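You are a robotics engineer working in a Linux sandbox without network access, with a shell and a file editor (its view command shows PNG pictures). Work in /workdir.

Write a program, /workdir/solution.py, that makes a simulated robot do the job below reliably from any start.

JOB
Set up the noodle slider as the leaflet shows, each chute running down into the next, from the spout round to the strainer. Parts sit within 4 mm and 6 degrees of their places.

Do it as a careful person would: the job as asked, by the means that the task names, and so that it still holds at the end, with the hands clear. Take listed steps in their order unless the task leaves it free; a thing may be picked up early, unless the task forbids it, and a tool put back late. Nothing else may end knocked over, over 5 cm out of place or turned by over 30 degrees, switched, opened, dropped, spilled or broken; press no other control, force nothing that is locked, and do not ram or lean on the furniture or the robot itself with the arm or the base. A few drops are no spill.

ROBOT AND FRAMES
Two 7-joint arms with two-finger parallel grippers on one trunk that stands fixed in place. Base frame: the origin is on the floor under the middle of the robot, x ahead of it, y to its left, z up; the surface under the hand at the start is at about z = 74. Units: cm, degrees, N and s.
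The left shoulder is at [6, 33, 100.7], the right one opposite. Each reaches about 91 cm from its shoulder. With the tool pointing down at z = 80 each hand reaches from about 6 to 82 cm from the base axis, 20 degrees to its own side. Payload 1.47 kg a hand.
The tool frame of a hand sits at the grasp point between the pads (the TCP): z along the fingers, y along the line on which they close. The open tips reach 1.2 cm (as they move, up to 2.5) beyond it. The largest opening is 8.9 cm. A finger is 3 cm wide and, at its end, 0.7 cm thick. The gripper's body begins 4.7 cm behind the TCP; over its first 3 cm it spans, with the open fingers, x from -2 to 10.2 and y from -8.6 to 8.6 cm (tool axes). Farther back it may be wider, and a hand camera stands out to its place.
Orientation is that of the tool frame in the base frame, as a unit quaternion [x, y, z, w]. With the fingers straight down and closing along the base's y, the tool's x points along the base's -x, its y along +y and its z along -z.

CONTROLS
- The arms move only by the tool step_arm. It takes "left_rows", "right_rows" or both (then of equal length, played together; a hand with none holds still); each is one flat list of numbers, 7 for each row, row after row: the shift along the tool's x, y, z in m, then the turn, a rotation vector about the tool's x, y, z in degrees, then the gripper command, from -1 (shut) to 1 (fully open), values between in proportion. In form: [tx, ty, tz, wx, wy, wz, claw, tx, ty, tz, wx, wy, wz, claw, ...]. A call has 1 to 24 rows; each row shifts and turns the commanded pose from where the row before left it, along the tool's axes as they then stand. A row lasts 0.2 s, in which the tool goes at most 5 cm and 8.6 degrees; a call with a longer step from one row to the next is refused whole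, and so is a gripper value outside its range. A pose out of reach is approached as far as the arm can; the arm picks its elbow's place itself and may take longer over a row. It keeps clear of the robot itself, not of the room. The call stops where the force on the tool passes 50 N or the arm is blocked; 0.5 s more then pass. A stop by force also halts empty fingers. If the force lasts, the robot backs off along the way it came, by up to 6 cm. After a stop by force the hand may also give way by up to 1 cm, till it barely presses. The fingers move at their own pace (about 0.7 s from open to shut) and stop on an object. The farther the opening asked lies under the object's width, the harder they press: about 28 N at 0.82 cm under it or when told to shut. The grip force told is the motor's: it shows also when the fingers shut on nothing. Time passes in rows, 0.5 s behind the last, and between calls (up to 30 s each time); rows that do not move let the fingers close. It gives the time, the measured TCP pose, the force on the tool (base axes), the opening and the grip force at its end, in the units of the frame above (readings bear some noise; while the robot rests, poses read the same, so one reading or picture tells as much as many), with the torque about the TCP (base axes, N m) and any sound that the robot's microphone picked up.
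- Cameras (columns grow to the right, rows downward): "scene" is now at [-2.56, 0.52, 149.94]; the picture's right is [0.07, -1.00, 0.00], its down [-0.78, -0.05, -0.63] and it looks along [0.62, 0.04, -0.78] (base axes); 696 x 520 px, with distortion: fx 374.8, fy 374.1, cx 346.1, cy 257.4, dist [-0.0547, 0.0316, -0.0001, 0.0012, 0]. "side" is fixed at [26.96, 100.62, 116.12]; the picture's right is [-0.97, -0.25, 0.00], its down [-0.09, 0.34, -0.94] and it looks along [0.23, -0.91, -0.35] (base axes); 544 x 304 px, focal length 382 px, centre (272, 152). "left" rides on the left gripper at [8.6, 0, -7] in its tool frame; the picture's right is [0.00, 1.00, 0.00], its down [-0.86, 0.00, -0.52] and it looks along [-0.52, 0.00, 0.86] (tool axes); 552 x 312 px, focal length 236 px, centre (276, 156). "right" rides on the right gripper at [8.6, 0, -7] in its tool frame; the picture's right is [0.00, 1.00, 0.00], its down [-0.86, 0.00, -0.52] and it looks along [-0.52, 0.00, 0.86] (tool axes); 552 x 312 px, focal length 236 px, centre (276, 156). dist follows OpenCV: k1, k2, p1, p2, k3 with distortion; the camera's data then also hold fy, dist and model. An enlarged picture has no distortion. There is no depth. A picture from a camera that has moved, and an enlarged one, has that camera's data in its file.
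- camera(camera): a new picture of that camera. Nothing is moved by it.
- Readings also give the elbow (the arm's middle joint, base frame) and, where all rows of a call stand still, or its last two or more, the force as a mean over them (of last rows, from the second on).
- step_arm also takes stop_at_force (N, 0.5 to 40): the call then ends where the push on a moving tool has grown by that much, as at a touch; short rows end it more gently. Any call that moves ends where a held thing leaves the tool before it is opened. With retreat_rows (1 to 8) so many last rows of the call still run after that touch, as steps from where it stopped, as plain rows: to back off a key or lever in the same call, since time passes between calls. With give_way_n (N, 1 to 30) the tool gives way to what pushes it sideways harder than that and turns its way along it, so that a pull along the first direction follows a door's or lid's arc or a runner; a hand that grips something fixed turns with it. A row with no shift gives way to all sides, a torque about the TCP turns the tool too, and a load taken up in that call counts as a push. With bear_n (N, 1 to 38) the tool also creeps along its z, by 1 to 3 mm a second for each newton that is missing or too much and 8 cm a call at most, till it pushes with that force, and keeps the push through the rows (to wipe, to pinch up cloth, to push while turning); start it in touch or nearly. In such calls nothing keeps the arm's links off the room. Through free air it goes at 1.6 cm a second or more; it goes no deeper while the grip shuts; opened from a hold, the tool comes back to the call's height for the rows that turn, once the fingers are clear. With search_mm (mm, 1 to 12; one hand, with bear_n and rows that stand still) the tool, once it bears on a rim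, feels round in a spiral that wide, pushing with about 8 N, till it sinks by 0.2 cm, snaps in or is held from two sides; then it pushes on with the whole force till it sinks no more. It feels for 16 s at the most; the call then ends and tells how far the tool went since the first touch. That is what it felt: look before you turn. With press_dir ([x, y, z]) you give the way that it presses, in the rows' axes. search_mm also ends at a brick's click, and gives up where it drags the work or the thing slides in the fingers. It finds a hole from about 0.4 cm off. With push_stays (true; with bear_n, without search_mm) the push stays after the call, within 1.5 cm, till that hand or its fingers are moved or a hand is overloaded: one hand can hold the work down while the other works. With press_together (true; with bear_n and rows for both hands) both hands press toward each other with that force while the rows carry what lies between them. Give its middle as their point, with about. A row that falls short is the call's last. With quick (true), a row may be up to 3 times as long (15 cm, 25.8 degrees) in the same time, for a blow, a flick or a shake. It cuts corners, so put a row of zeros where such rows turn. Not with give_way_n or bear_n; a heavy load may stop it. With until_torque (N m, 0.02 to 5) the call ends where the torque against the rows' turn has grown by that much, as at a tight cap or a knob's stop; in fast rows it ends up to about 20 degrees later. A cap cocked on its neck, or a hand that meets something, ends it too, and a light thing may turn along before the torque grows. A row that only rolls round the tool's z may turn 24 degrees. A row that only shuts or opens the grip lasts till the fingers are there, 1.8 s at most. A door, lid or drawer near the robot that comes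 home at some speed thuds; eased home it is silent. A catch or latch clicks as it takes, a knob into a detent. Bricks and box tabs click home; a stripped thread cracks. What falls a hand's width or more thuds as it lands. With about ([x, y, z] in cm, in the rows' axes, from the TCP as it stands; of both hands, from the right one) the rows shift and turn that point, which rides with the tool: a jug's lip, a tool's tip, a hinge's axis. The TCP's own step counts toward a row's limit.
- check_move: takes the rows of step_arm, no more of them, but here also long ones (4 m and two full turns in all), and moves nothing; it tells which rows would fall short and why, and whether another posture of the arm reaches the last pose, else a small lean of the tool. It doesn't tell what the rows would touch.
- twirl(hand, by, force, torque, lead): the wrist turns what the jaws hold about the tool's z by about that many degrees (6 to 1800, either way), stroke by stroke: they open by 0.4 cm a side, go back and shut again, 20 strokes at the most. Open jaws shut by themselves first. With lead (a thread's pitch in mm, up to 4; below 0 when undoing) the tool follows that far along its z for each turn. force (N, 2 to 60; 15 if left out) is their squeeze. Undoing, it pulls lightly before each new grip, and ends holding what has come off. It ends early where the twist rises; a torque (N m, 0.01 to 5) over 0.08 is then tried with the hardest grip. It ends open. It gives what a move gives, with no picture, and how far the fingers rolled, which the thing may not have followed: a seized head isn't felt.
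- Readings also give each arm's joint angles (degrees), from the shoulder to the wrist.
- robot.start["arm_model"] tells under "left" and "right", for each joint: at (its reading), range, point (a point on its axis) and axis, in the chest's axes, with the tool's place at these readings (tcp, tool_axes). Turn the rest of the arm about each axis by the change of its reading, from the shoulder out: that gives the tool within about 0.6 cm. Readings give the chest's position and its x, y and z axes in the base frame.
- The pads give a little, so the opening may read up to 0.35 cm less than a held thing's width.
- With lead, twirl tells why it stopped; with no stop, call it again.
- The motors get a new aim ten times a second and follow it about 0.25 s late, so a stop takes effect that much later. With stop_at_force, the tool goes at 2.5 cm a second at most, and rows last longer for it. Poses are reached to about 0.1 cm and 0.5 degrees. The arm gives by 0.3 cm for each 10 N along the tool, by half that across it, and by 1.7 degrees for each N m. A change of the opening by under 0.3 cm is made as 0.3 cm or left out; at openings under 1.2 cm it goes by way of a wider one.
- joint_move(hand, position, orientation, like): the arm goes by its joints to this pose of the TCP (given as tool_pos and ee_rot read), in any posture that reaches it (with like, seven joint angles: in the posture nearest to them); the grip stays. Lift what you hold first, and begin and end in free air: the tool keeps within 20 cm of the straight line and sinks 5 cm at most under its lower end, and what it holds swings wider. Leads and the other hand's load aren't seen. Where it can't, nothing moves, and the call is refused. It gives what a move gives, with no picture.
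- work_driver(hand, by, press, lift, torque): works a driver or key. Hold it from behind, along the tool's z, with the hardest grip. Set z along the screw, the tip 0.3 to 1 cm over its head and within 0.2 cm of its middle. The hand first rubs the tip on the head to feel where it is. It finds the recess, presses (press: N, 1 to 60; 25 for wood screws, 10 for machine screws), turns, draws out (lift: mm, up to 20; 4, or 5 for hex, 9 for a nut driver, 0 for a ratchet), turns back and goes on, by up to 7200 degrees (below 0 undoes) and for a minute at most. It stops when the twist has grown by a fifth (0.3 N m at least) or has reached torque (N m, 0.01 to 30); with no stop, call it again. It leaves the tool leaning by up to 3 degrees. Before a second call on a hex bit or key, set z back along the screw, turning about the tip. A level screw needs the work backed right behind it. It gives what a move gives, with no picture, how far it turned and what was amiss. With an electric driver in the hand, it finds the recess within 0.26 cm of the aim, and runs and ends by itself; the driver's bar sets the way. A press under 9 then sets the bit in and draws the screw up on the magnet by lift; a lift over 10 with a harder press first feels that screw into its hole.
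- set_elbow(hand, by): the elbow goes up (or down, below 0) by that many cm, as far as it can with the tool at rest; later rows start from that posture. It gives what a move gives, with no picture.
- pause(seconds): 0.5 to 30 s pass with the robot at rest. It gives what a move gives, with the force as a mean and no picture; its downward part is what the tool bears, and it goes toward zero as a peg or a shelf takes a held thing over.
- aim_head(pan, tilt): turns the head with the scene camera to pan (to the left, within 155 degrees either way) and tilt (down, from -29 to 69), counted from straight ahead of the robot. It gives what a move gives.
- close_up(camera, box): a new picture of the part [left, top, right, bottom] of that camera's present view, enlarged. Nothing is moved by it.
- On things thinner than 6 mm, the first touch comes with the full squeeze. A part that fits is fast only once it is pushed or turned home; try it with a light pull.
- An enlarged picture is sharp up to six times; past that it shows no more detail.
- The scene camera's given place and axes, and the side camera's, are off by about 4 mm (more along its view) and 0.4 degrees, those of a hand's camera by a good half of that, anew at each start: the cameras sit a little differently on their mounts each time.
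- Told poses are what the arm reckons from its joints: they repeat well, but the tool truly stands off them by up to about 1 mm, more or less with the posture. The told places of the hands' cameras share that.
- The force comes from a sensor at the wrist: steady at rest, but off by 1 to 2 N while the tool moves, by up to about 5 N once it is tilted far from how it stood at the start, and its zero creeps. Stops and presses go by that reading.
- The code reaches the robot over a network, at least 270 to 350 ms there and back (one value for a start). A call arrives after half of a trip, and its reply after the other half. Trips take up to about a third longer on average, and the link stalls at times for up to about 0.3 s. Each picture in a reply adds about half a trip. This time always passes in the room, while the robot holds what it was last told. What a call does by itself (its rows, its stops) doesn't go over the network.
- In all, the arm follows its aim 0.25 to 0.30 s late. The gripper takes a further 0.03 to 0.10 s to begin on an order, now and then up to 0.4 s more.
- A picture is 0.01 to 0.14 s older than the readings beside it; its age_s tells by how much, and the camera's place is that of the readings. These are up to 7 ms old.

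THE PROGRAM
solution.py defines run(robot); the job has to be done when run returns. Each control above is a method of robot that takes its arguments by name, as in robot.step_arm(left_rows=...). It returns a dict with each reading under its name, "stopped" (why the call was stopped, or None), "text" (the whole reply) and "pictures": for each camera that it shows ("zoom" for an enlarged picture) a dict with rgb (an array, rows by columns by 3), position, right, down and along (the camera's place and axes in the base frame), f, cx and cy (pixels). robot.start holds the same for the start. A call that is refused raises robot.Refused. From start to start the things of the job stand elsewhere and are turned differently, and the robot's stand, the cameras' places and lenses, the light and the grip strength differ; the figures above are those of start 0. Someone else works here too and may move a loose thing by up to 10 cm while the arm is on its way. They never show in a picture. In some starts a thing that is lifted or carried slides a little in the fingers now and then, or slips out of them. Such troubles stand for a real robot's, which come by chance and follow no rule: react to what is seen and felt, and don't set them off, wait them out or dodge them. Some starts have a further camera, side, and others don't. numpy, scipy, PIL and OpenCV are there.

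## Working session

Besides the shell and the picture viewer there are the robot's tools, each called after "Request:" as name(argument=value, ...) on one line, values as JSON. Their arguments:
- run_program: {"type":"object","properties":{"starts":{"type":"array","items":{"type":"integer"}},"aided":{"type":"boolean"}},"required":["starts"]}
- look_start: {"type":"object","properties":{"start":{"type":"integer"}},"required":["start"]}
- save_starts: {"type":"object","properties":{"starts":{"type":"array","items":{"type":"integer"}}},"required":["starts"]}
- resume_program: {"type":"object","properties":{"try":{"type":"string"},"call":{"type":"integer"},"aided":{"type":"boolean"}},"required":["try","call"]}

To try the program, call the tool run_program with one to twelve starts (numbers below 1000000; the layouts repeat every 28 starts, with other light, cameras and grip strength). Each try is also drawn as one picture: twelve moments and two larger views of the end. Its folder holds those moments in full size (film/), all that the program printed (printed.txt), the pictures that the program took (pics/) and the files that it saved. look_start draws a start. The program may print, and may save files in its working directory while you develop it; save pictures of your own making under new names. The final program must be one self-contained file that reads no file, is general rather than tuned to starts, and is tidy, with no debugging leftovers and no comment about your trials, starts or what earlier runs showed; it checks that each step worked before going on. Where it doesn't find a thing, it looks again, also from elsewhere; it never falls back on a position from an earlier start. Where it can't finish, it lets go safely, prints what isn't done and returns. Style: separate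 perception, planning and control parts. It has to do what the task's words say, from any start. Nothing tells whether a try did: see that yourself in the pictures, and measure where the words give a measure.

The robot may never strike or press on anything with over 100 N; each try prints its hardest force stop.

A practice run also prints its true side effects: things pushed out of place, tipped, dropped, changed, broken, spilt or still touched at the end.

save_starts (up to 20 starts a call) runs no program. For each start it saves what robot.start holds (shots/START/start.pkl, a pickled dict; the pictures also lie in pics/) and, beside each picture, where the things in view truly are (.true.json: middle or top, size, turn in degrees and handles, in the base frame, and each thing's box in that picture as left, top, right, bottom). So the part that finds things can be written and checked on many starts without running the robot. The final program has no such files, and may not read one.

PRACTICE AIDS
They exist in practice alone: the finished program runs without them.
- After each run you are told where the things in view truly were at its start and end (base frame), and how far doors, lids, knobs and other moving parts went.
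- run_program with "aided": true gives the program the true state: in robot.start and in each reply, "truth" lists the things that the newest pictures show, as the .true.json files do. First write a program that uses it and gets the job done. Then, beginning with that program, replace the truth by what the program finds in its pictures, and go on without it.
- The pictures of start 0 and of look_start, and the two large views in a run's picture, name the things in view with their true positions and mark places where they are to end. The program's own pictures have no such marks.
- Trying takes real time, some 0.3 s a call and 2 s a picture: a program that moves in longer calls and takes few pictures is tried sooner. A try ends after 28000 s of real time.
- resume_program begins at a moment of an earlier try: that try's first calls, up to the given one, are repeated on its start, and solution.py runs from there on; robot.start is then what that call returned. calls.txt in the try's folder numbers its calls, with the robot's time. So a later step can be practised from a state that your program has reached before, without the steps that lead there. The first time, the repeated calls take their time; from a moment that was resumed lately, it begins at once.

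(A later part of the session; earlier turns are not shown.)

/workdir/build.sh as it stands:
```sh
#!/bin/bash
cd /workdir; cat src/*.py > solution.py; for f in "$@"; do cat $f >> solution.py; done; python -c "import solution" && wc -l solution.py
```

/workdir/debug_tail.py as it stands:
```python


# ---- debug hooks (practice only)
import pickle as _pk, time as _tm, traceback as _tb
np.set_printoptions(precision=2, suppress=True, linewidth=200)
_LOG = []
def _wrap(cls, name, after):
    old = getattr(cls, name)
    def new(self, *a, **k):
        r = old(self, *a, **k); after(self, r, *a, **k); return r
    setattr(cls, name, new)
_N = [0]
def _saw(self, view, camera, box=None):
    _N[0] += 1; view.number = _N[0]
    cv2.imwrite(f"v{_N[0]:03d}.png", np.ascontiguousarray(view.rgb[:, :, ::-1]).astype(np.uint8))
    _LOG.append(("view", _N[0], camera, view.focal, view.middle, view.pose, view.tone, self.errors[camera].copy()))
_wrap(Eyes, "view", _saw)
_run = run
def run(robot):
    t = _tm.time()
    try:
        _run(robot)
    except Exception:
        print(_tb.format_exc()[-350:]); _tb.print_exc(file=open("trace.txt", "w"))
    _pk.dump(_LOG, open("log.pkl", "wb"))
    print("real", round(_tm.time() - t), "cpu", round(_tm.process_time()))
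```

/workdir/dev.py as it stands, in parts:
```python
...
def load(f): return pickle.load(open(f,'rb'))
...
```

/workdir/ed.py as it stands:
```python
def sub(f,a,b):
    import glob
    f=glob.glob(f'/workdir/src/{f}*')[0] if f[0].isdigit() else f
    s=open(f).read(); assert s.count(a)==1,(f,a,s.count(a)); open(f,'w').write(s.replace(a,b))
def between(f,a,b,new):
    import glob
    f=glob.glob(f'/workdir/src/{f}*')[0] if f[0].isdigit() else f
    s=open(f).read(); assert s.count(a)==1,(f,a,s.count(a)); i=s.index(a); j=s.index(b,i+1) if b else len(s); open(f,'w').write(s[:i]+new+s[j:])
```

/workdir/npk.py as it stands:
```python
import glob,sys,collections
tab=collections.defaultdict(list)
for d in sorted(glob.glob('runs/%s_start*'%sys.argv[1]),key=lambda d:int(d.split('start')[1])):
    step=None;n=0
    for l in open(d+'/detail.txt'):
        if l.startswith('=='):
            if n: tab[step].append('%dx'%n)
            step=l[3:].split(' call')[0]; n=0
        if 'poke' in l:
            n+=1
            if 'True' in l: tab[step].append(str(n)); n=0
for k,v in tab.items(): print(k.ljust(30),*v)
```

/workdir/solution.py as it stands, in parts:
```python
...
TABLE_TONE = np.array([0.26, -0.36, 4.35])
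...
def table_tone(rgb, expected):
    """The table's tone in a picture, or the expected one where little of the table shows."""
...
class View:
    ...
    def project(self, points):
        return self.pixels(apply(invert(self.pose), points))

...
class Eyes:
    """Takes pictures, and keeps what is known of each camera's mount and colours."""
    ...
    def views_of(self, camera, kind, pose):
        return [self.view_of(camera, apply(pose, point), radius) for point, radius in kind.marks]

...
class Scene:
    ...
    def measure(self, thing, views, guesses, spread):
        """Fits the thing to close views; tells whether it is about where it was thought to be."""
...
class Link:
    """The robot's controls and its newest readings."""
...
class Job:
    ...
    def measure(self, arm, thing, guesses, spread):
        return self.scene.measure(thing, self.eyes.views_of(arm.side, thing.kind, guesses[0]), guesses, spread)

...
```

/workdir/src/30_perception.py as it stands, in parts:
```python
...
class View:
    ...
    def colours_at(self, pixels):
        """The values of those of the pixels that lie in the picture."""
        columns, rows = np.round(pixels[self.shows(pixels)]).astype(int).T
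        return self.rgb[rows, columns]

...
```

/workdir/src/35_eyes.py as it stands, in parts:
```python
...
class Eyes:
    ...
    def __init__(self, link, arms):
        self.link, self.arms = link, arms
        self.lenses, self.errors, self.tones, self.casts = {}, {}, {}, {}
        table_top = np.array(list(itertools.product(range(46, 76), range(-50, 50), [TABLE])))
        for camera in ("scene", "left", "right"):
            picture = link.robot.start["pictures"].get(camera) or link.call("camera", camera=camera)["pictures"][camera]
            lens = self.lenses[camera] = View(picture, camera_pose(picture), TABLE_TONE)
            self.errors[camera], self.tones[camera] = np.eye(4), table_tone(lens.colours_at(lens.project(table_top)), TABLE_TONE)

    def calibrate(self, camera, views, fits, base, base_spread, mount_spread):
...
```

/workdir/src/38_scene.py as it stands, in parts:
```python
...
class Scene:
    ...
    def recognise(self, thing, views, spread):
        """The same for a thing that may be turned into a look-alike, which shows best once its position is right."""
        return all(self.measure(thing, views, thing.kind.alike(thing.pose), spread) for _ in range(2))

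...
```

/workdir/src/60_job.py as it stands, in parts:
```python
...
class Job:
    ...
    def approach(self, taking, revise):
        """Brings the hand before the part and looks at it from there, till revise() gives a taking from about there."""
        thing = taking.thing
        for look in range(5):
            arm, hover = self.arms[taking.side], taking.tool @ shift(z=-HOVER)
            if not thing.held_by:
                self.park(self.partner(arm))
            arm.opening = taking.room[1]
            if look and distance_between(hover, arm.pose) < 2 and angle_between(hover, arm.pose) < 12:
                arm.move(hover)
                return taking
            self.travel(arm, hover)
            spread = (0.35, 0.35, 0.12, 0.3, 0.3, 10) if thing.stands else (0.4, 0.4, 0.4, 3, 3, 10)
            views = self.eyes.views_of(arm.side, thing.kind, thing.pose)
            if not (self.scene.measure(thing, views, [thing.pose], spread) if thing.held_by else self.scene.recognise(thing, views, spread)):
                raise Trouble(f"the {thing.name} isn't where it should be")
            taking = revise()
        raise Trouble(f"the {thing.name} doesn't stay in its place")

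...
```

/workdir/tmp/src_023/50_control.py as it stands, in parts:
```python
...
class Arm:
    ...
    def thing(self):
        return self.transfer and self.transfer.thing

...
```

```bash
cd /workdir && sed -n 225,275p runs/046_start48/detail.txt | cut -c1-200; echo; grep -n "can't take over" -B8 -A40 runs/046_start76/detail.txt | cut -c1-200; grep -n "chute on the tallest" -A30 runs/046_start20/detail.txt | cut -c1-200 | head -50
```

```text
   opening 2.88 -> 2.88 F [-0.5, 0.7, -0.3] call 813
   survey v 198 lost [] changed [('chute', 56.7, 23.8, 76.1, 178, 0)]
== chute on the tallest pillar call 821 t 1549.2
   seat v [202, 203] q 0.60 f 0.59 s 0.25 c -1.00 d[ 0.01  0.02 -0.06] r[ 0.  -0.   0.2]
   measure v [204, 205] q 0.89 f 0.63 s 0.59 c 0.89 d[-0.3  -0.28  0.37] r[0.  0.2 0.1]
   plan right cost 1.0 gap 1.80 w 4.20 slant 22 set by left J [  51   48   11   71  -33   55 -102] model J7 -106 elbow off 2
   measure v [206, 207] q 0.89 f 0.64 s 0.52 c 0.89 d[-0.01 -0.01  0.01] r[-0.   0.   0.1]
   opening 0.00 -> 4.2 F [-0.8, 0.9, -0.8] call 840
   HANDOVER call 841
   hold v [208, 209] q 0.71 f 0.53 s 0.36 c 0.71 d[-0.11  0.07 -0.11] r[ 1.1 -0.2 -0. ]
   meeting [62.   16.   84.03] cost 4.8 slants 35 35 lean 48
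   hold v [210, 211] q 0.77 f 0.59 s 0.29 c 0.77 d[0.1  0.02 0.01] r[ 0.  -1.9 -0.6]
   measure v [212, 213] q 0.93 f 0.82 s 0.60 c 0.93 d[-0.16  0.01  0.09] r[0.4 0.7 0. ]
   plan left cost 0.2 gap 1.66 w 4.20 slant 35 set by left J [ -11   22   14  103   35   59 -107] model J7 -110 elbow off 2
   measure v [214, 215] q 0.94 f 0.89 s 0.51 c 0.94 d[ 0.01 -0.04  0.03] r[-0.2 -0.1 -0. ]
   opening 0.00 -> 4.2 F [0.7, -0.4, 0.8] call 859
   opening 5.76 -> 5.72 F [-0.3, 1.0, -0.5] call 860
   left at J [34 36 -9 85 48 52 88] model J7 91 elbow off 2
   set in at [ 64.12 -16.79  92.54] call 864
   hold v [216, 217] q 0.74 f 0.63 s 0.49 c 0.74 d[ 0.02 -0.08  0.08] r[-0.2  0.1 -0. ]
   hold v [218, 219] q 0.74 f 0.52 s 0.52 c 0.74 d[ 0.   -0.01  0.01] r[-0.2  0.1 -0. ]
   poke True 0.00 aim [0. 0.] touch [0.16 1.04] <1.3 [ 0.06  0.03 -0.  ] a0.2 -0.4 0.0 -0.3 -0.3 -0.2 -0.2 0.2 2.7 5.3 7.3 9.1 6.1
   hold v [220, 221] q 0.71 f 0.49 s 0.51 c 0.71 d[-0.02 -0.01  0.  ] r[-0.2  0.2 -0. ]
   opening 5.80 -> 5.76 F [-0.3, -0.1, -0.1] call 890
   left at J [ 79  34 -37  86 -28  37  70] model J7 83 elbow off 6
   measure v [222, 223] q 0.95 f 0.92 s 0.64 c 0.95 d[-0.02  0.   -0.02] r[ 0.2  0.3 -0.2]
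   SITS True [-0.   -0.01 -0.02] [ 0.2  0.3 -0.2]
   survey v 224 lost [] changed []
== riser pipe call 901 t 1731.0
   seat v [228, 229] q 0.84 f 0.80 s 0.44 c -1.00 d[-0.26 -0.01 -0.  ] r[0.  0.1 0.1]
   measure v [230, 231] q 0.99 f 0.98 s 0.58 c 0.99 d[-0.28 -0.11  0.12] r[ 0.1  0.  -0.8]
   plan left cost 0.5 gap 1.80 w 1.90 slant 24 set by left J [10 19 -4 95  4 42 -5] model J7 -4 elbow off 1
   measure v [232, 233] q 0.89 f 0.78 s 0.36 c 0.88 d[-0.02 -0.03  0.02] r[-0.   0.1 -0.1]
   opening 0.00 -> 1.88 F [-0.1, -0.1, 0.2] call 915
   set in at [58.66 -9.15 78.66] call 916
   hold v [234, 235] q 0.79 f 0.68 s 0.32 c 0.79 d[ 0.1  -0.03  0.06] r[-0.3  0.1  0.1]
   hold v [236, 237] q 0.84 f 0.78 s 0.40 c 0.84 d[0.   0.03 0.04] r[0.1 0.  0.1]
   poke True 0.00 aim [0. 0.] touch [0.04 0.66] <1.6 [0.03 0.07 0.03] a0.3 0.1 0.2 0.1 0.0 0.4 0.2 3.1 5.4 7.5 10.4 5.7
   hold v [238, 239] q 0.85 f 0.80 s 0.40 c 0.85 d[-0.11  0.04 -0.08] r[0.1 0.3 0.3]
   opening 3.48 -> 3.48 F [-0.2, -0.1, 0.1] call 940
   left at J [ 50  21  -5  85 -18  59  52] model J7 54 elbow off 1
   measure v [240, 241] q 0.97 f 0.93 s 0.53 c 0.97 d[-0.02  0.06  0.19] r[ 0.1  0.1 -0.1]
   SITS True [-0.    0.04  0.19] [ 0.1  0.1 -0.1]
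   survey v 242 lost [] changed []
== spout call 951 t 1820.2
   seat v [246, 247] q 0.97 f 0.95 s 0.62 c -1.00 d[ 0.21  0.02 -0.13] r[ 0.  -0.   0.1]
   measure v [248, 249] q 0.91 f 0.89 s 0.40 c 0.91 d[-0.2   0.   -0.09] r[-0.  -0.1  0.1]
   plan right cost 1.2 gap 0.99 w 2.22 slant 0 set by right J [40 46 -3 71  2 63 38] model J7 39 elbow off 1
   measure v [250, 251] q 0.91 f 0.90 s 0.37 c 0.91 d[ 0.   -0.    0.08] r[ 0.1 -0.5 -0.1]
   opening 0.00 -> 2.2 F [-0.7, 1.8, -0.3] call 966
   set in at [58.83 -9.09 98.01] call 967

193-== chute on the tallest pillar call 599 t 1108.0
194-   seat v [197, 198] q 0.65 f 0.66 s 0.31 c -1.00 d[-0.01 -0.02  0.01] r[ 0.   0.  -0.1]
195-   measure v [199, 200] q 1.00 f 1.00 s 0.70 c 1.00 d[ 0.02 -0.1   0.01] r[ 0.  -0.1 -0.1]
196-   plan right cost 1.1 gap 1.80 w 0.33 slant 13 set by left J [  2  46 -11  73   1  51  90] model J7 95 elbow off 2
197-   measure v [201, 202] q 1.00 f 0.98 s 0.66 c 1.00 d[-0.02 -0.01 -0.01] r[ 0.1  0.1 -0. ]
198-   opening 0.00 -> 0.31 F [-0.5, 0.3, 1.5] call 616
199-   HANDOVER call 617
200-   hold v [203, 204] q 0.91 f 0.88 s 0.54 c 0.91 d[-0.02  0.18 -0.29] r[0.3 1.3 0.2]
201:   !! call 619 the left hand can't take over the chute
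202-   PUT DOWN call 619
203-   hold v [205, 206] q 0.88 f 0.85 s 0.60 c 0.88 d[ 0.12  0.1  -0.13] r[-0.3 -1.1 -0.1]
204-   set in at [56. 24. 74.] call 622
205-   hold v [207, 208] q 0.88 f 0.84 s 0.59 c 0.88 d[ 0.03  0.03 -0.03] r[-0.1 -0.3  0. ]
206-   hold v [209, 210] q 0.97 f 0.87 s 0.54 c 0.97 d[-0.02  0.05 -0.07] r[0.6 0.  0.1]
207-   poke True 0.00 aim [0. 0.] touch [-0.85  1.05] <1.8 [-0.06 -0.05 -0.03] a0.2 0.1 0.2 0.3 0.1 0.3 0.1 0.3 0.2 2.1 4.0 5.2 3.7
208-   hold v [211, 212] q 0.97 f 0.84 s 0.52 c 0.97 d[0.12 0.09 0.3 ] r[ 2.4 -0.2  0.3]
209-   opening 1.91 -> 1.87 F [-0.4, 0.3, 0.6] call 648
210-   left at J [ 40  42  14  80 -11  46  56] model J7 48 elbow off 3
211-   opening 2.87 -> 2.88 F [-0.3, 0.3, 0.3] call 650
212-   survey v 213 lost [] changed [('chute', 56.5, 24.2, 76.1, 180, 0)]
213-== chute on the tallest pillar call 658 t 1229.4
214-   seat v [217, 218] q 0.64 f 0.64 s 0.29 c -1.00 d[-0.01  0.01 -0.09] r[ 0.   0.  -0.5]
215-   measure v [219, 220] q 0.89 f 0.62 s 0.57 c 0.89 d[-0.32 -0.45  0.36] r[ 0.   0.2 -0.1]
216-   plan right cost 0.9 gap 1.80 w 4.20 slant 22 set by left J [  51   47   10   73  -34   53 -103] model J7 -107 elbow off 2
217-   measure v [221, 222] q 0.87 f 0.61 s 0.50 c 0.87 d[-0.01  0.04 -0.05] r[-0.  0. -0.]
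218-   opening 0.00 -> 4.2 F [-0.7, 0.0, 0.5] call 677
219-   HANDOVER call 678
220-   hold v [223, 224] q 0.72 f 0.52 s 0.35 c 0.72 d[ 0.02  0.02 -0.07] r[-0.4 -0.4  0.8]
221-   meeting [62. 16. 84.] cost 4.7 slants 35 35 lean 48
222-   hold v [225, 226] q 0.74 f 0.57 s 0.27 c 0.74 d[0.   0.02 0.01] r[-0.   0.2 -0.2]
223-   measure v [227, 228] q 0.91 f 0.82 s 0.56 c 0.91 d[ 0.09  0.09 -0.03] r[ 0.3 -0.1  0.1]
224-   plan left cost 0.3 gap 1.60 w 4.20 slant 34 set by left J [ -11   23   14  101   34   60 -106] model J7 -110 elbow off 2
225-   measure v [229, 230] q 0.87 f 0.79 s 0.45 c 0.87 d[0.03 0.02 0.03] r[-0.3 -0.3 -0.1]
226-   opening 0.00 -> 4.2 F [2.4, 0.0, 1.2] call 696
227-   opening 5.80 -> 5.83 F [0.2, 0.6, 0.5] call 697
228-   left at J [ 34  35 -10  86  48  53  90] model J7 92 elbow off 2
229-   set in at [ 64.57 -16.95  92.33] call 701
230-   hold v [231, 232] q 0.73 f 0.66 s 0.45 c 0.73 d[-0.06 -0.05  0.03] r[-0.2 -0.3 -0.1]
231-   hold v [233, 234] q 0.70 f 0.55 s 0.46 c 0.70 d[ 0.01 -0.05  0.01] r[-0.7  0.   0. ]
232-   poke True 0.00 aim [0. 0.] touch [-0.66  0.78] <1.2 [ 0.08 -0.01 -0.03] a0.3 -0.7 -0.3 -0.1 -0.3 -0.2 -0.3 2.2 4.8 6.4 9.3 11.4 6.3
233-   hold v [235, 236] q 0.73 f 0.52 s 0.49 c 0.73 d[-0.07  0.01  0.02] r[0.2 1.1 0.1]
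234-   opening 5.80 -> 5.76 F [1.3, 2.2, 0.0] call 725
235-   left at J [ 78  36 -37  84 -27  37  70] model J7 82 elbow off 7
236-   measure v [237, 238] q 0.94 f 0.87 s 0.59 c 0.94 d[0.02 0.01 0.1 ] r[ 0.3  0.1 -0.1]
237-   SITS True [ 0.02 -0.01  0.1 ] [ 0.3  0.1 -0.1]
238-   survey v 239 lost [] changed []
239-== riser pipe call 736 t 1402.0
240-   seat v [243, 244] q 0.82 f 0.81 s 0.41 c -1.00 d[ 0.06  0.1  -0.06] r[-0.   0.   0.5]
241-   measure v [245, 246] q 0.99 f 0.99 s 0.57 c 0.99 d[-0.06  0.02  0.04] r[ 0.1  0.1 -0.6]
```

```bash
cd /workdir && python - <<'E'
from ed import *
sub('60','''            views = self.eyes.views_of(arm.side, thing.kind, thing.pose)
            if not (self.scene.measure(thing, views, [thing.pose], spread) if thing.held_by else self.scene.recognise(thing, views, spread)):
''','''            if not self.scene.recognise(thing, self.eyes.views_of(arm.side, thing.kind, thing.pose), spread):
''')
sub('38','''        """The same for a thing that may be turned into a look-alike, which shows best once its position is right."""
''','''        """The same, minding that a loose thing may be turned otherwise than it seems. That shows once its position is right."""
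        if thing.held_by:
            return self.measure(thing, views, [thing.pose], spread)
''')
sub('35','''            self.errors[camera], self.tones[camera] = np.eye(4), table_tone(lens.colours_at(lens.project(table_top)), TABLE_TONE)
''','''            self.errors[camera] = np.eye(4)
            self.tones[camera] = table_tone(lens.colours_at(lens.project(table_top)), TABLE_TONE)
''')
E
./build.sh && ./py tmp/lint.py; awk 'length>130' solution.py | head; ./build.sh debug_tail.py dbg_a.py; cat > tmp/e8.py <<'E'
from dev import *
import os
class R:
    Refused=Exception
for st in (0,1,20,551,720,300):
    r=R(); r.start=load(f'shots/{st}/start.pkl'); l=Link(r); e=Eyes(l,{}); print(st,e.tones)
E
./py tmp/e8.py
```

```text
2298 solution.py
once: ['run']
triple blanks []
single blank before top-level []
long Counter({120: 37}) 2299
2419 solution.py
0 {'scene': array([ 0.31, -0.45,  4.21], dtype=float32), 'left': array([ 0.27, -0.4 ,  4.31], dtype=float32), 'right': array([ 0.26, -0.38,  4.4 ], dtype=float32)}
1 {'scene': array([ 0.31, -0.37,  4.46], dtype=float32), 'left': array([ 0.27, -0.36,  4.4 ], dtype=float32), 'right': array([ 0.28, -0.36,  4.37], dtype=float32)}
20 {'scene': array([ 0.13, -0.27,  4.21], dtype=float32), 'left': array([ 0.22, -0.32,  4.68], dtype=float32), 'right': array([ 0.2 , -0.31,  4.68], dtype=float32)}
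551 {'scene': array([ 0.19, -0.31,  4.49], dtype=float32), 'left': array([ 0.23, -0.34,  4.66], dtype=float32), 'right': array([ 0.24, -0.35,  4.56], dtype=float32)}
720 {'scene': array([ 0.24, -0.28,  4.28], dtype=float32), 'left': array([ 0.22, -0.26,  4.46], dtype=float32), 'right': array([ 0.22, -0.28,  4.45], dtype=float32)}
300 {'scene': array([ 0.28, -0.34,  4.21], dtype=float32), 'left': array([ 0.26, -0.32,  4.63], dtype=float32), 'right': array([ 0.24, -0.31,  4.64], dtype=float32)}
```

Request:
run_program(starts=[20,720,551,300,304,289])

```text
start 20: the program ran to its end; ended at 1424 s after 758 calls; force stops 0; side effects: none; picture: runs/049_start20/film.png
truly, at the start (base frame, cm): shortest pillar middle [54.8, -0.2, 76.8], turned 69.0 degrees; noodle chute middle [55.0, -44.2, 76.4], turned 163.0 degrees; short pillar middle [73.8, 19.2, 79.7], turned -99.0 degrees; noodle chute middle [46.9, -15.9, 76.4], turned -87.0 degrees; tall pillar middle [71.3, 3.2, 82.0], turned -99.0 degrees; noodle chute middle [68.6, -45.0, 76.4], turned 104.0 degrees; tallest pillar middle [73.0, 13.9, 84.2], turned -99.0 degrees; noodle chute middle [78.9, -48.4, 76.4], turned 84.0 degrees; water pump middle [81.9, -27.4, 76.0], turned -117.0 degrees; noodle strainer middle [61.8, 21.5, 75.6], turned 70.0 degrees; dipping cup middle [52.6, 16.2, 76.8], turned -117.0 degrees; riser pipe middle [74.7, 24.6, 85.0], turned -99.0 degrees; water spout middle [54.4, 8.2, 76.1], turned 180.0 degrees; slider base middle [65.3, -20.0, 76.6], turned -90.0 degrees
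truly, at the end (base frame, cm): shortest pillar middle [59.0, -25.5, 77.5], turned 90.0 degrees; noodle chute middle [59.0, -25.5, 81.4], turned 90.0 degrees; short pillar middle [67.5, -31.0, 79.7], turned -90.0 degrees; noodle chute middle [73.0, -22.5, 90.4], turned -90.0 degrees; tall pillar middle [73.0, -22.5, 82.0], turned -90.0 degrees; noodle chute middle [67.5, -31.0, 85.9], turned 180.0 degrees; tallest pillar middle [64.5, -17.0, 84.2], turned -90.0 degrees; noodle chute middle [64.5, -17.0, 94.9], turned 0.0 degrees; water pump middle [59.0, -9.4, 78.0], turned -180.0 degrees; noodle strainer middle [59.0, -16.9, 77.6], turned 89.0 degrees; dipping cup middle [70.9, -9.4, 78.8], turned -120.0 degrees; riser pipe middle [58.9, -9.8, 89.0], turned -90.0 degrees; water spout middle [58.8, -14.0, 99.8], turned -90.0 degrees
At the chute on the tallest pillar: the left hand can't take over the chute.
The noodle slider is set up.
real 1539 cpu 144

start 720: the program ran to its end; ended at 1614 s after 861 calls; force stops 0; side effects: none; picture: runs/049_start720/film.png
truly, at the start (base frame, cm): shortest pillar middle [54.8, -0.2, 76.8], turned 69.0 degrees; noodle chute middle [55.0, -44.2, 76.4], turned 163.0 degrees; short pillar middle [73.8, 19.2, 79.7], turned -99.0 degrees; noodle chute middle [46.9, -15.9, 76.4], turned -87.0 degrees; tall pillar middle [71.3, 3.2, 82.0], turned -99.0 degrees; noodle chute middle [68.6, -45.0, 76.4], turned 104.0 degrees; tallest pillar middle [73.0, 13.9, 84.2], turned -99.0 degrees; noodle chute middle [78.9, -48.4, 76.4], turned 84.0 degrees; water pump middle [81.9, -27.4, 76.0], turned -117.0 degrees; noodle strainer middle [61.8, 21.5, 75.6], turned 70.0 degrees; dipping cup middle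 [52.6, 16.2, 76.8], turned -117.0 degrees; riser pipe middle [74.7, 24.6, 85.0], turned -99.0 degrees; water spout middle [54.4, 8.2, 76.1], turned 180.0 degrees; slider base middle [65.3, -20.0, 76.6], turned -90.0 degrees
truly, at the end (base frame, cm): shortest pillar middle [58.8, -25.4, 77.5], turned 90.0 degrees; noodle chute middle [58.8, -25.4, 81.4], turned 90.0 degrees; short pillar middle [67.3, -30.9, 79.7], turned -90.0 degrees; noodle chute middle [72.8, -22.4, 90.4], turned -90.0 degrees; tall pillar middle [72.8, -22.5, 82.0], turned -90.0 degrees; noodle chute middle [67.3, -30.9, 85.9], turned 180.0 degrees; tallest pillar middle [64.3, -16.9, 84.2], turned -90.0 degrees; noodle chute middle [64.3, -16.9, 94.9], turned -1.0 degrees; water pump middle [58.8, -9.2, 78.0], turned 180.0 degrees; noodle strainer middle [58.9, -16.8, 77.6], turned 85.0 degrees; dipping cup middle [70.9, -9.4, 78.8], turned -112.0 degrees; riser pipe middle [58.8, -9.6, 89.0], turned -90.0 degrees; water spout middle [58.7, -13.8, 99.8], turned -90.0 degrees
At the strainer: the strainer doesn't sit right.
At the chute on the tallest pillar: the left hand can't take over the chute.
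The noodle slider is set up.
real 1811 cpu 148

start 551: the program ran to its end; ended at 1316 s after 693 calls; force stops 0; side effects: none; picture: runs/049_start551/film.png
truly, at the start (base frame, cm): shortest pillar middle [45.2, 20.9, 76.8], turned -45.0 degrees; noodle chute middle [47.8, -29.9, 76.4], turned 82.0 degrees; short pillar middle [75.2, 25.7, 79.7], turned -118.0 degrees; noodle chute middle [55.6, -41.3, 76.4], turned -84.0 degrees; tall pillar middle [67.5, 11.4, 82.0], turned -118.0 degrees; noodle chute middle [64.7, -42.2, 76.4], turned 90.0 degrees; tallest pillar middle [72.6, 20.9, 84.2], turned -118.0 degrees; noodle chute middle [79.0, -42.9, 76.4], turned -3.0 degrees; water pump middle [56.6, 16.8, 76.0], turned -3.0 degrees; noodle strainer middle [46.8, 29.8, 75.6], turned 110.0 degrees; dipping cup middle [61.8, 42.4, 76.8], turned -12.0 degrees; riser pipe middle [77.7, 30.5, 85.0], turned -118.0 degrees; water spout middle [48.1, 7.7, 76.1], turned -148.0 degrees; slider base middle [65.3, -10.0, 76.6], turned -90.0 degrees
truly, at the end (base frame, cm): shortest pillar middle [59.0, -15.6, 77.5], turned 0.0 degrees; noodle chute middle [59.0, -15.5, 81.4], turned 90.0 degrees; short pillar middle [67.5, -21.0, 79.7], turned -180.0 degrees; noodle chute middle [67.5, -21.0, 85.9], turned -180.0 degrees; tall pillar middle [73.0, -12.5, 82.0], turned -90.0 degrees; noodle chute middle [73.0, -12.5, 90.4], turned -90.0 degrees; tallest pillar middle [64.5, -7.0, 84.2], turned -90.0 degrees; noodle chute middle [64.4, -7.0, 94.9], turned 0.0 degrees; water pump middle [59.0, 0.5, 78.0], turned 0.0 degrees; noodle strainer middle [58.9, -7.0, 77.6], turned 112.0 degrees; dipping cup middle [70.9, 0.5, 78.8], turned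 1.0 degrees; riser pipe middle [59.0, 0.1, 89.0], turned -90.0 degrees; water spout middle [59.0, -4.1, 99.8], turned -90.0 degrees
The noodle slider is set up.
real 1429 cpu 129

start 300: the program ran to its end; ended at 1822 s after 982 calls; force stops 0; side effects: none; picture: runs/049_start300/film.png
truly, at the start (base frame, cm): shortest pillar middle [54.8, -0.2, 76.8], turned 69.0 degrees; noodle chute middle [55.0, -44.2, 76.4], turned 163.0 degrees; short pillar middle [73.8, 19.2, 79.7], turned -99.0 degrees; noodle chute middle [46.9, -15.9, 76.4], turned -87.0 degrees; tall pillar middle [71.3, 3.2, 82.0], turned -99.0 degrees; noodle chute middle [68.6, -45.0, 76.4], turned 104.0 degrees; tallest pillar middle [73.0, 13.9, 84.2], turned -99.0 degrees; noodle chute middle [78.9, -48.4, 76.4], turned 84.0 degrees; water pump middle [81.9, -27.4, 76.0], turned -117.0 degrees; noodle strainer middle [61.8, 21.5, 75.6], turned 70.0 degrees; dipping cup middle [52.6, 16.2, 76.8], turned -117.0 degrees; riser pipe middle [74.7, 24.6, 85.0], turned -99.0 degrees; water spout middle [54.4, 8.2, 76.1], turned 180.0 degrees; pillar holder middle [73.0, 13.9, 75.0], turned -99.0 degrees
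truly, at the end (base frame, cm): shortest pillar middle [59.0, -25.4, 77.5], turned 90.0 degrees; noodle chute middle [59.0, -25.4, 81.4], turned 90.0 degrees; short pillar middle [67.4, -31.0, 79.7], turned -90.0 degrees; noodle chute middle [73.0, -22.5, 90.4], turned -90.0 degrees; tall pillar middle [73.0, -22.5, 82.0], turned -90.0 degrees; noodle chute middle [67.4, -31.0, 85.9], turned 180.0 degrees; tallest pillar middle [64.5, -17.0, 84.2], turned 180.0 degrees; noodle chute middle [64.5, -17.0, 94.9], turned 0.0 degrees; water pump middle [58.9, -9.3, 78.0], turned 180.0 degrees; noodle strainer middle [59.0, -16.8, 77.6], turned 98.0 degrees; dipping cup middle [71.0, -9.4, 78.8], turned -113.0 degrees; riser pipe middle [59.0, -9.7, 89.0], turned -90.0 degrees; water spout middle [59.1, -13.9, 99.8], turned -90.0 degrees
At the chute on the tallest pillar: the left hand can't take over the chute.
The noodle slider is set up.
real 2083 cpu 148

start 304: the program ran to its end; ended at 1613 s after 824 calls; force stops 0; side effects: none; picture: runs/049_start304/film.png
truly, at the start (base frame, cm): shortest pillar middle [37.8, 9.7, 76.8], turned -161.0 degrees; noodle chute middle [34.7, -41.7, 76.4], turned 81.0 degrees; short pillar middle [66.4, 15.4, 79.7], turned -93.0 degrees; noodle chute middle [48.2, -48.7, 76.4], turned 99.0 degrees; tall pillar middle [65.7, -0.8, 82.0], turned -93.0 degrees; noodle chute middle [62.3, -45.9, 76.4], turned -117.0 degrees; tallest pillar middle [66.2, 10.0, 84.2], turned -93.0 degrees; noodle chute middle [74.9, -36.0, 76.4], turned 94.0 degrees; water pump middle [36.3, -12.1, 76.0], turned -169.0 degrees; noodle strainer middle [48.1, 13.5, 75.6], turned 84.0 degrees; dipping cup middle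 [43.0, 29.1, 76.8], turned -139.0 degrees; riser pipe middle [66.7, 20.8, 85.0], turned -93.0 degrees; water spout middle [59.2, 33.6, 76.1], turned -5.0 degrees; pillar holder middle [66.2, 10.0, 75.0], turned -93.0 degrees; slider base middle [55.3, -20.0, 76.6], turned -90.0 degrees
truly, at the end (base frame, cm): shortest pillar middle [49.0, -25.6, 77.5], turned -180.0 degrees; noodle chute middle [54.4, -17.1, 94.9], turned 0.0 degrees; short pillar middle [57.5, -31.1, 79.7], turned 0.0 degrees; noodle chute middle [57.5, -31.1, 85.9], turned -180.0 degrees; tall pillar middle [63.0, -22.5, 82.0], turned -90.0 degrees; noodle chute middle [63.0, -22.5, 90.4], turned -90.0 degrees; tallest pillar middle [54.4, -17.1, 84.2], turned -89.0 degrees; noodle chute middle [49.0, -25.6, 81.4], turned 90.0 degrees; water pump middle [48.9, -9.4, 78.0], turned -180.0 degrees; noodle strainer middle [48.9, -17.0, 77.6], turned 84.0 degrees; dipping cup middle [60.9, -9.4, 78.8], turned 55.0 degrees; riser pipe middle [49.0, -9.8, 89.0], turned -90.0 degrees; water spout middle [49.1, -14.0, 100.0], turned -90.0 degrees
At the dipping cup: the dipping cup slipped out of the fingers.
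At the short pillar: the short pillar slipped out of the fingers.
The noodle slider is set up.
real 1796 cpu 189

start 289: the program ran to its end; ended at 1362 s after 721 calls; force stops 0; side effects: none; picture: runs/049_start289/film.png
truly, at the start (base frame, cm): shortest pillar middle [59.2, 18.7, 76.8], turned 160.0 degrees; noodle chute middle [36.5, -27.9, 76.4], turned 84.0 degrees; short pillar middle [62.1, 40.8, 79.7], turned -87.0 degrees; noodle chute middle [46.9, -25.6, 76.4], turned -100.0 degrees; tall pillar middle [63.0, 24.6, 82.0], turned -87.0 degrees; noodle chute middle [55.2, -30.9, 76.4], turned 93.0 degrees; tallest pillar middle [62.4, 35.4, 84.2], turned -87.0 degrees; noodle chute middle [70.6, -31.7, 76.4], turned 71.0 degrees; water pump middle [36.1, -0.4, 76.0], turned 16.0 degrees; noodle strainer middle [41.3, 42.6, 75.6], turned -132.0 degrees; dipping cup middle [43.7, 26.6, 76.8], turned -172.0 degrees; riser pipe middle [61.9, 46.2, 85.0], turned -87.0 degrees; water spout middle [38.6, 12.6, 76.1], turned -89.0 degrees; slider base middle [55.3, 0.0, 76.6], turned -90.0 degrees; pillar holder middle [62.4, 35.4, 75.0], turned -87.0 degrees
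truly, at the end (base frame, cm): shortest pillar middle [48.9, -5.6, 77.5], turned -180.0 degrees; noodle chute middle [48.9, -5.6, 81.4], turned 90.0 degrees; short pillar middle [57.5, -11.0, 79.7], turned -180.0 degrees; noodle chute middle [62.9, -2.5, 90.4], turned -90.0 degrees; tall pillar middle [62.9, -2.5, 82.0], turned -90.0 degrees; noodle chute middle [57.4, -11.0, 85.9], turned -180.0 degrees; tallest pillar middle [54.4, 3.0, 84.2], turned -90.0 degrees; noodle chute middle [54.3, 3.0, 94.9], turned 0.0 degrees; water pump middle [48.8, 10.5, 78.0], turned 0.0 degrees; noodle strainer middle [48.9, 3.0, 77.6], turned -129.0 degrees; dipping cup middle [60.9, 10.6, 78.8], turned -170.0 degrees; riser pipe middle [48.9, 10.1, 89.0], turned -90.0 degrees; water spout middle [48.9, 5.9, 99.8], turned -90.0 degrees
At the shortest pillar: the seat for the shortest pillar isn't where it should be.
The noodle slider is set up.
real 1536 cpu 138
```

```bash
cd /workdir; grep -n "isn't where it should be" -B6 -A12 runs/049_start289/detail.txt | cut -c1-200; echo; grep -n "doesn't sit right" -B16 -A14 runs/049_start720/detail.txt | cut -c1-200; python npk.py 049
```

```text
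58-   left at J [ 26   9   3 121  -2  50  29] model J7 29 elbow off 0
59-   measure v [51] q 0.95 f 0.91 s 0.40 c 0.95 d[ 0.01 -0.06 -0.14] r[-0.8 -0.1  0.2]
60-   SITS True [ 0.   -0.03 -0.14] [-0.8 -0.1  0.2]
61-   survey v 52 lost [] changed []
62-== shortest pillar call 194 t 396.0
63-   seat v [56, 57] q 0.68 f 0.05 s 0.42 c -1.00 d[ 0.06 -0.17 -0.03] r[-0.  -0.3 -0.1]
64:   !! call 199 the seat for the shortest pillar isn't where it should be
65-   opening 2.44 -> 2.43 F [-0.1, 0.2, -0.1] call 200
66-   survey v 58 lost [] changed []
67-== shortest pillar call 208 t 423.8
68-   seat v [62, 63] q 0.72 f 0.42 s 0.37 c -1.00 d[0.07 0.05 0.04] r[-0.  -0.   0.1]
69-   measure v [64] q 0.91 f 0.88 s 0.45 c 0.91 d[ 0.02 -0.06 -0.1 ] r[ 0.  -0.  -1.2]
70-   measure v [64] q 0.91 f 0.87 s 0.45 c 0.91 d[ 0.    0.   -0.01] r[-0. -0. -0.]
71-   plan left cost 1.4 gap 1.18 w 2.20 slant 0 set by left J [ 13  22   2 107  -1  51 -72] model J7 -72 elbow off 0
72-   measure v [65] q 0.76 f 0.71 s 0.24 c 0.76 d[ 0.01  0.07 -0.09] r[-0.1  0.1 -0.1]
73-   opening 0.00 -> 2.19 F [-0.3, 0.4, 0.4] call 220
74-   set in at [48.87 -5.62 74.61] call 221
75-   hold v [66] q 0.63 f 0.46 s 0.21 c 0.63 d[ 0.04 -0.07  0.2 ] r[-0.1 -0.1  0. ]
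76-   hold v [67] q 0.36 f 0.22 s 0.11 c 0.36 d[-0.01 -0.02  0.05] r[0.3 0.3 0.5]

27-== strainer call 123 t 243.9
28-   seat v [32, 33] q 0.80 f 0.74 s 0.40 c -1.00 d[-0.17  0.09 -0.11] r[ 0.1 -0.1  0.3]
29-   measure v [34] q 1.00 f 1.00 s 0.53 c 1.00 d[-0.18 -0.12 -0.01] r[0.4 0.3 0.6]
30-   measure v [34] q 1.00 f 1.00 s 0.53 c 1.00 d[-0.01  0.01 -0.01] r[0.1 0.1 0.2]
31-   plan left cost 0.3 gap 1.80 w 5.50 slant 11 set by left J [  2  20   6 113  10  41 -60] model J7 -63 elbow off 1
32-   measure v [35] q 1.00 f 1.00 s 0.48 c 1.00 d[ 0.   -0.02 -0.06] r[0.2 0.2 0. ]
33-   opening 0.00 -> 5.54 F [-0.1, -0.7, 0.2] call 135
34-   set in at [ 58.92 -16.82  75.98] call 136
35-   hold v [36] q 0.85 f 0.71 s 0.42 c 0.85 d[ 0.04 -0.02 -0.1 ] r[-0.  -0.  -0.2]
36-   hold v [37] q 0.62 f 0.52 s 0.20 c 0.62 d[-0.01  0.01 -0.01] r[0.2 0.2 0.6]
37-   poke True 0.00 aim [0. 0.] touch [1.42 0.27] <1.6 [0.01 0.03 0.04] a0.3 0.1 0.3 0.0 0.0 2.7 4.7 8.8 11.5 6.2
38-   hold v [38] q 0.52 f 0.45 s 0.14 c 0.52 d[ 0.05 -0.02  0.11] r[ 0.4 -0.1 -0.2]
39-   opening 5.94 -> 5.83 F [0.9, 0.2, -0.1] call 157
40-   left at J [40 44  4 74 -3 50 -1] model J7 -3 elbow off 1
41-   measure v [39] q 0.62 f 0.39 s 0.20 c 0.62 d[ 0.04 -0.02  0.07] r[-2.  -2.8 -0. ]
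42-   SITS False [-0.04  0.03  0.07] [-2.  -2.8 -0. ]
43:   !! call 159 the strainer doesn't sit right
44-   opening 6.90 -> 6.91 F [0.0, -0.6, -0.3] call 160
45-   survey v 40 lost ['strainer'] changed []
46-   traces of strainer [[59.7, -16.9, 77.9], [59.8, -17.7, 78.4]]
47-   SITS True [-0.01  0.11  0.05] [-0.4 -0.3  0.1]
48-   locate v [48, 49, 50] ('strainer', 58.9, -16.7, 77.6, -90, 0)
49-     last fit v [48, 49, 50] q 0.66 f 0.54 s 0.22 c 0.66 d[0.   0.1  0.05] r[-0.4 -0.3  0.1]
50-== pump call 184 t 372.3
51-   seat v [51, 52] q 0.73 f 0.65 s 0.31 c -1.00 d[-0.08 -0.03  0.07] r[ 0.  -0.1 -0.7]
52-   measure v [53] q 1.00 f 1.00 s 0.66 c 1.00 d[ 0.09 -0.05  0.02] r[ 0.1 -0.3 -1.2]
53-   measure v [53] q 1.00 f 1.00 s 0.67 c 1.00 d[0.01 0.01 0.  ] r[ 0.1 -0.2 -0. ]
54-   plan right cost 0.7 gap 1.80 w 4.40 slant 24 set by right J [  9  45  -1  78 -21  38  50] model J7 50 elbow off 0
55-   measure v [54] q 0.99 f 0.96 s 0.52 c 0.99 d[-0.03 -0.03  0.01] r[ 0.   0.3 -0.1]
56-   opening 0.00 -> 4.39 F [0.1, 0.1, -0.1] call 197
57-   set in at [58.94 -9.28 76.05] call 198
dipping cup                    1 1 4 1 2 5
strainer                       1 1 1 1 1 1
pump                           2 7 25 2 3 6
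shortest pillar                1 1 1 1 1 2
tallest pillar                 1 1 1 1 1 1
tall pillar                    1 1 1 1 1 1
short pillar                   1 1 1 1 1 1
chute on the shortest pillar   1 1 1 1 1 1
chute on the short pillar      1 1 1 1 1 1
chute on the tall pillar       1 1 4 2 1 1
chute on the tallest pillar    1 1 4 1 1 1 1 1 1
riser pipe                     1 1 1 2 1 1
spout                          2 1 1 1 1 3
```

View /workdir/runs/049_start20/film.png

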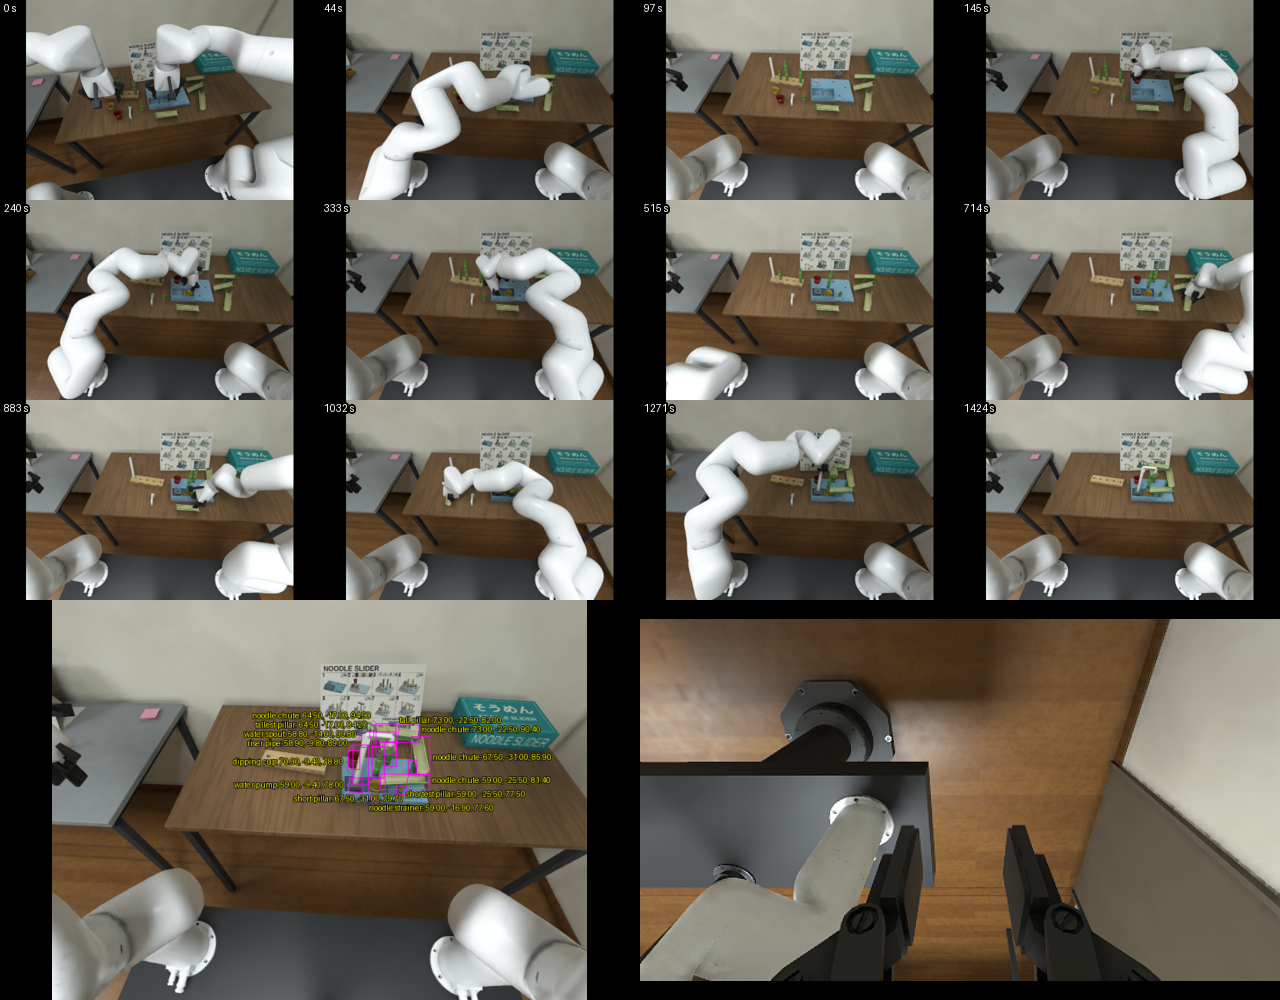

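```bash
cd /workdir && ./build.sh && ./py tmp/lint.py && cp solution.py final_050.py && rm -rf src_050 && cp -r src src_050 && grep -nE "open\(|pickle|truth|debug|TODO|print\(|imwrite" solution.py; head -22 solution.py; md5sum solution.py; ls runs | sed 's/.*start//' | sort -n | uniq | tr '\n' ' '
```

```text
2298 solution.py
once: ['run']
triple blanks []
single blank before top-level []
long Counter({120: 37}) 2299
2283:                print(f"At the {step.name}: {trouble}.")
2298:    print(f"Not done: {undone}." if undone else "The noodle slider is set up.")
"""Sets up the noodle slider as its leaflet shows.

Sections: geometry, part models, grasps and steps, perception, planning, control, the job.
Lengths are in cm, angles in degrees, poses are 4 x 4 matrices in the base frame.
"""
import heapq
import itertools
from collections import Counter
from contextlib import suppress
from dataclasses import dataclass, field
from functools import cache, cached_property, partial
from operator import attrgetter, itemgetter

import cv2
import numpy as np
from scipy.linalg import eigvalsh
from scipy.ndimage import gaussian_filter1d
from scipy.optimize import least_squares
from scipy.spatial.transform import Rotation


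# ------------------------------------------------------------------ geometry
b8ce44f7600d9782ab92ca0049f0d17c  solution.py
0 1 2 3 4 5 6 7 8 9 10 11 12 13 14 15 16 17 18 19 20 21 22 23 24 25 28 29 30 31 32 33 34 35 36 37 38 39 40 41 47 48 52 56 57 58 59 60 61 62 63 64 65 66 67 68 69 76 84 85 86 87 88 89 91 92 93 94 95 289 300 304 551 720 
```

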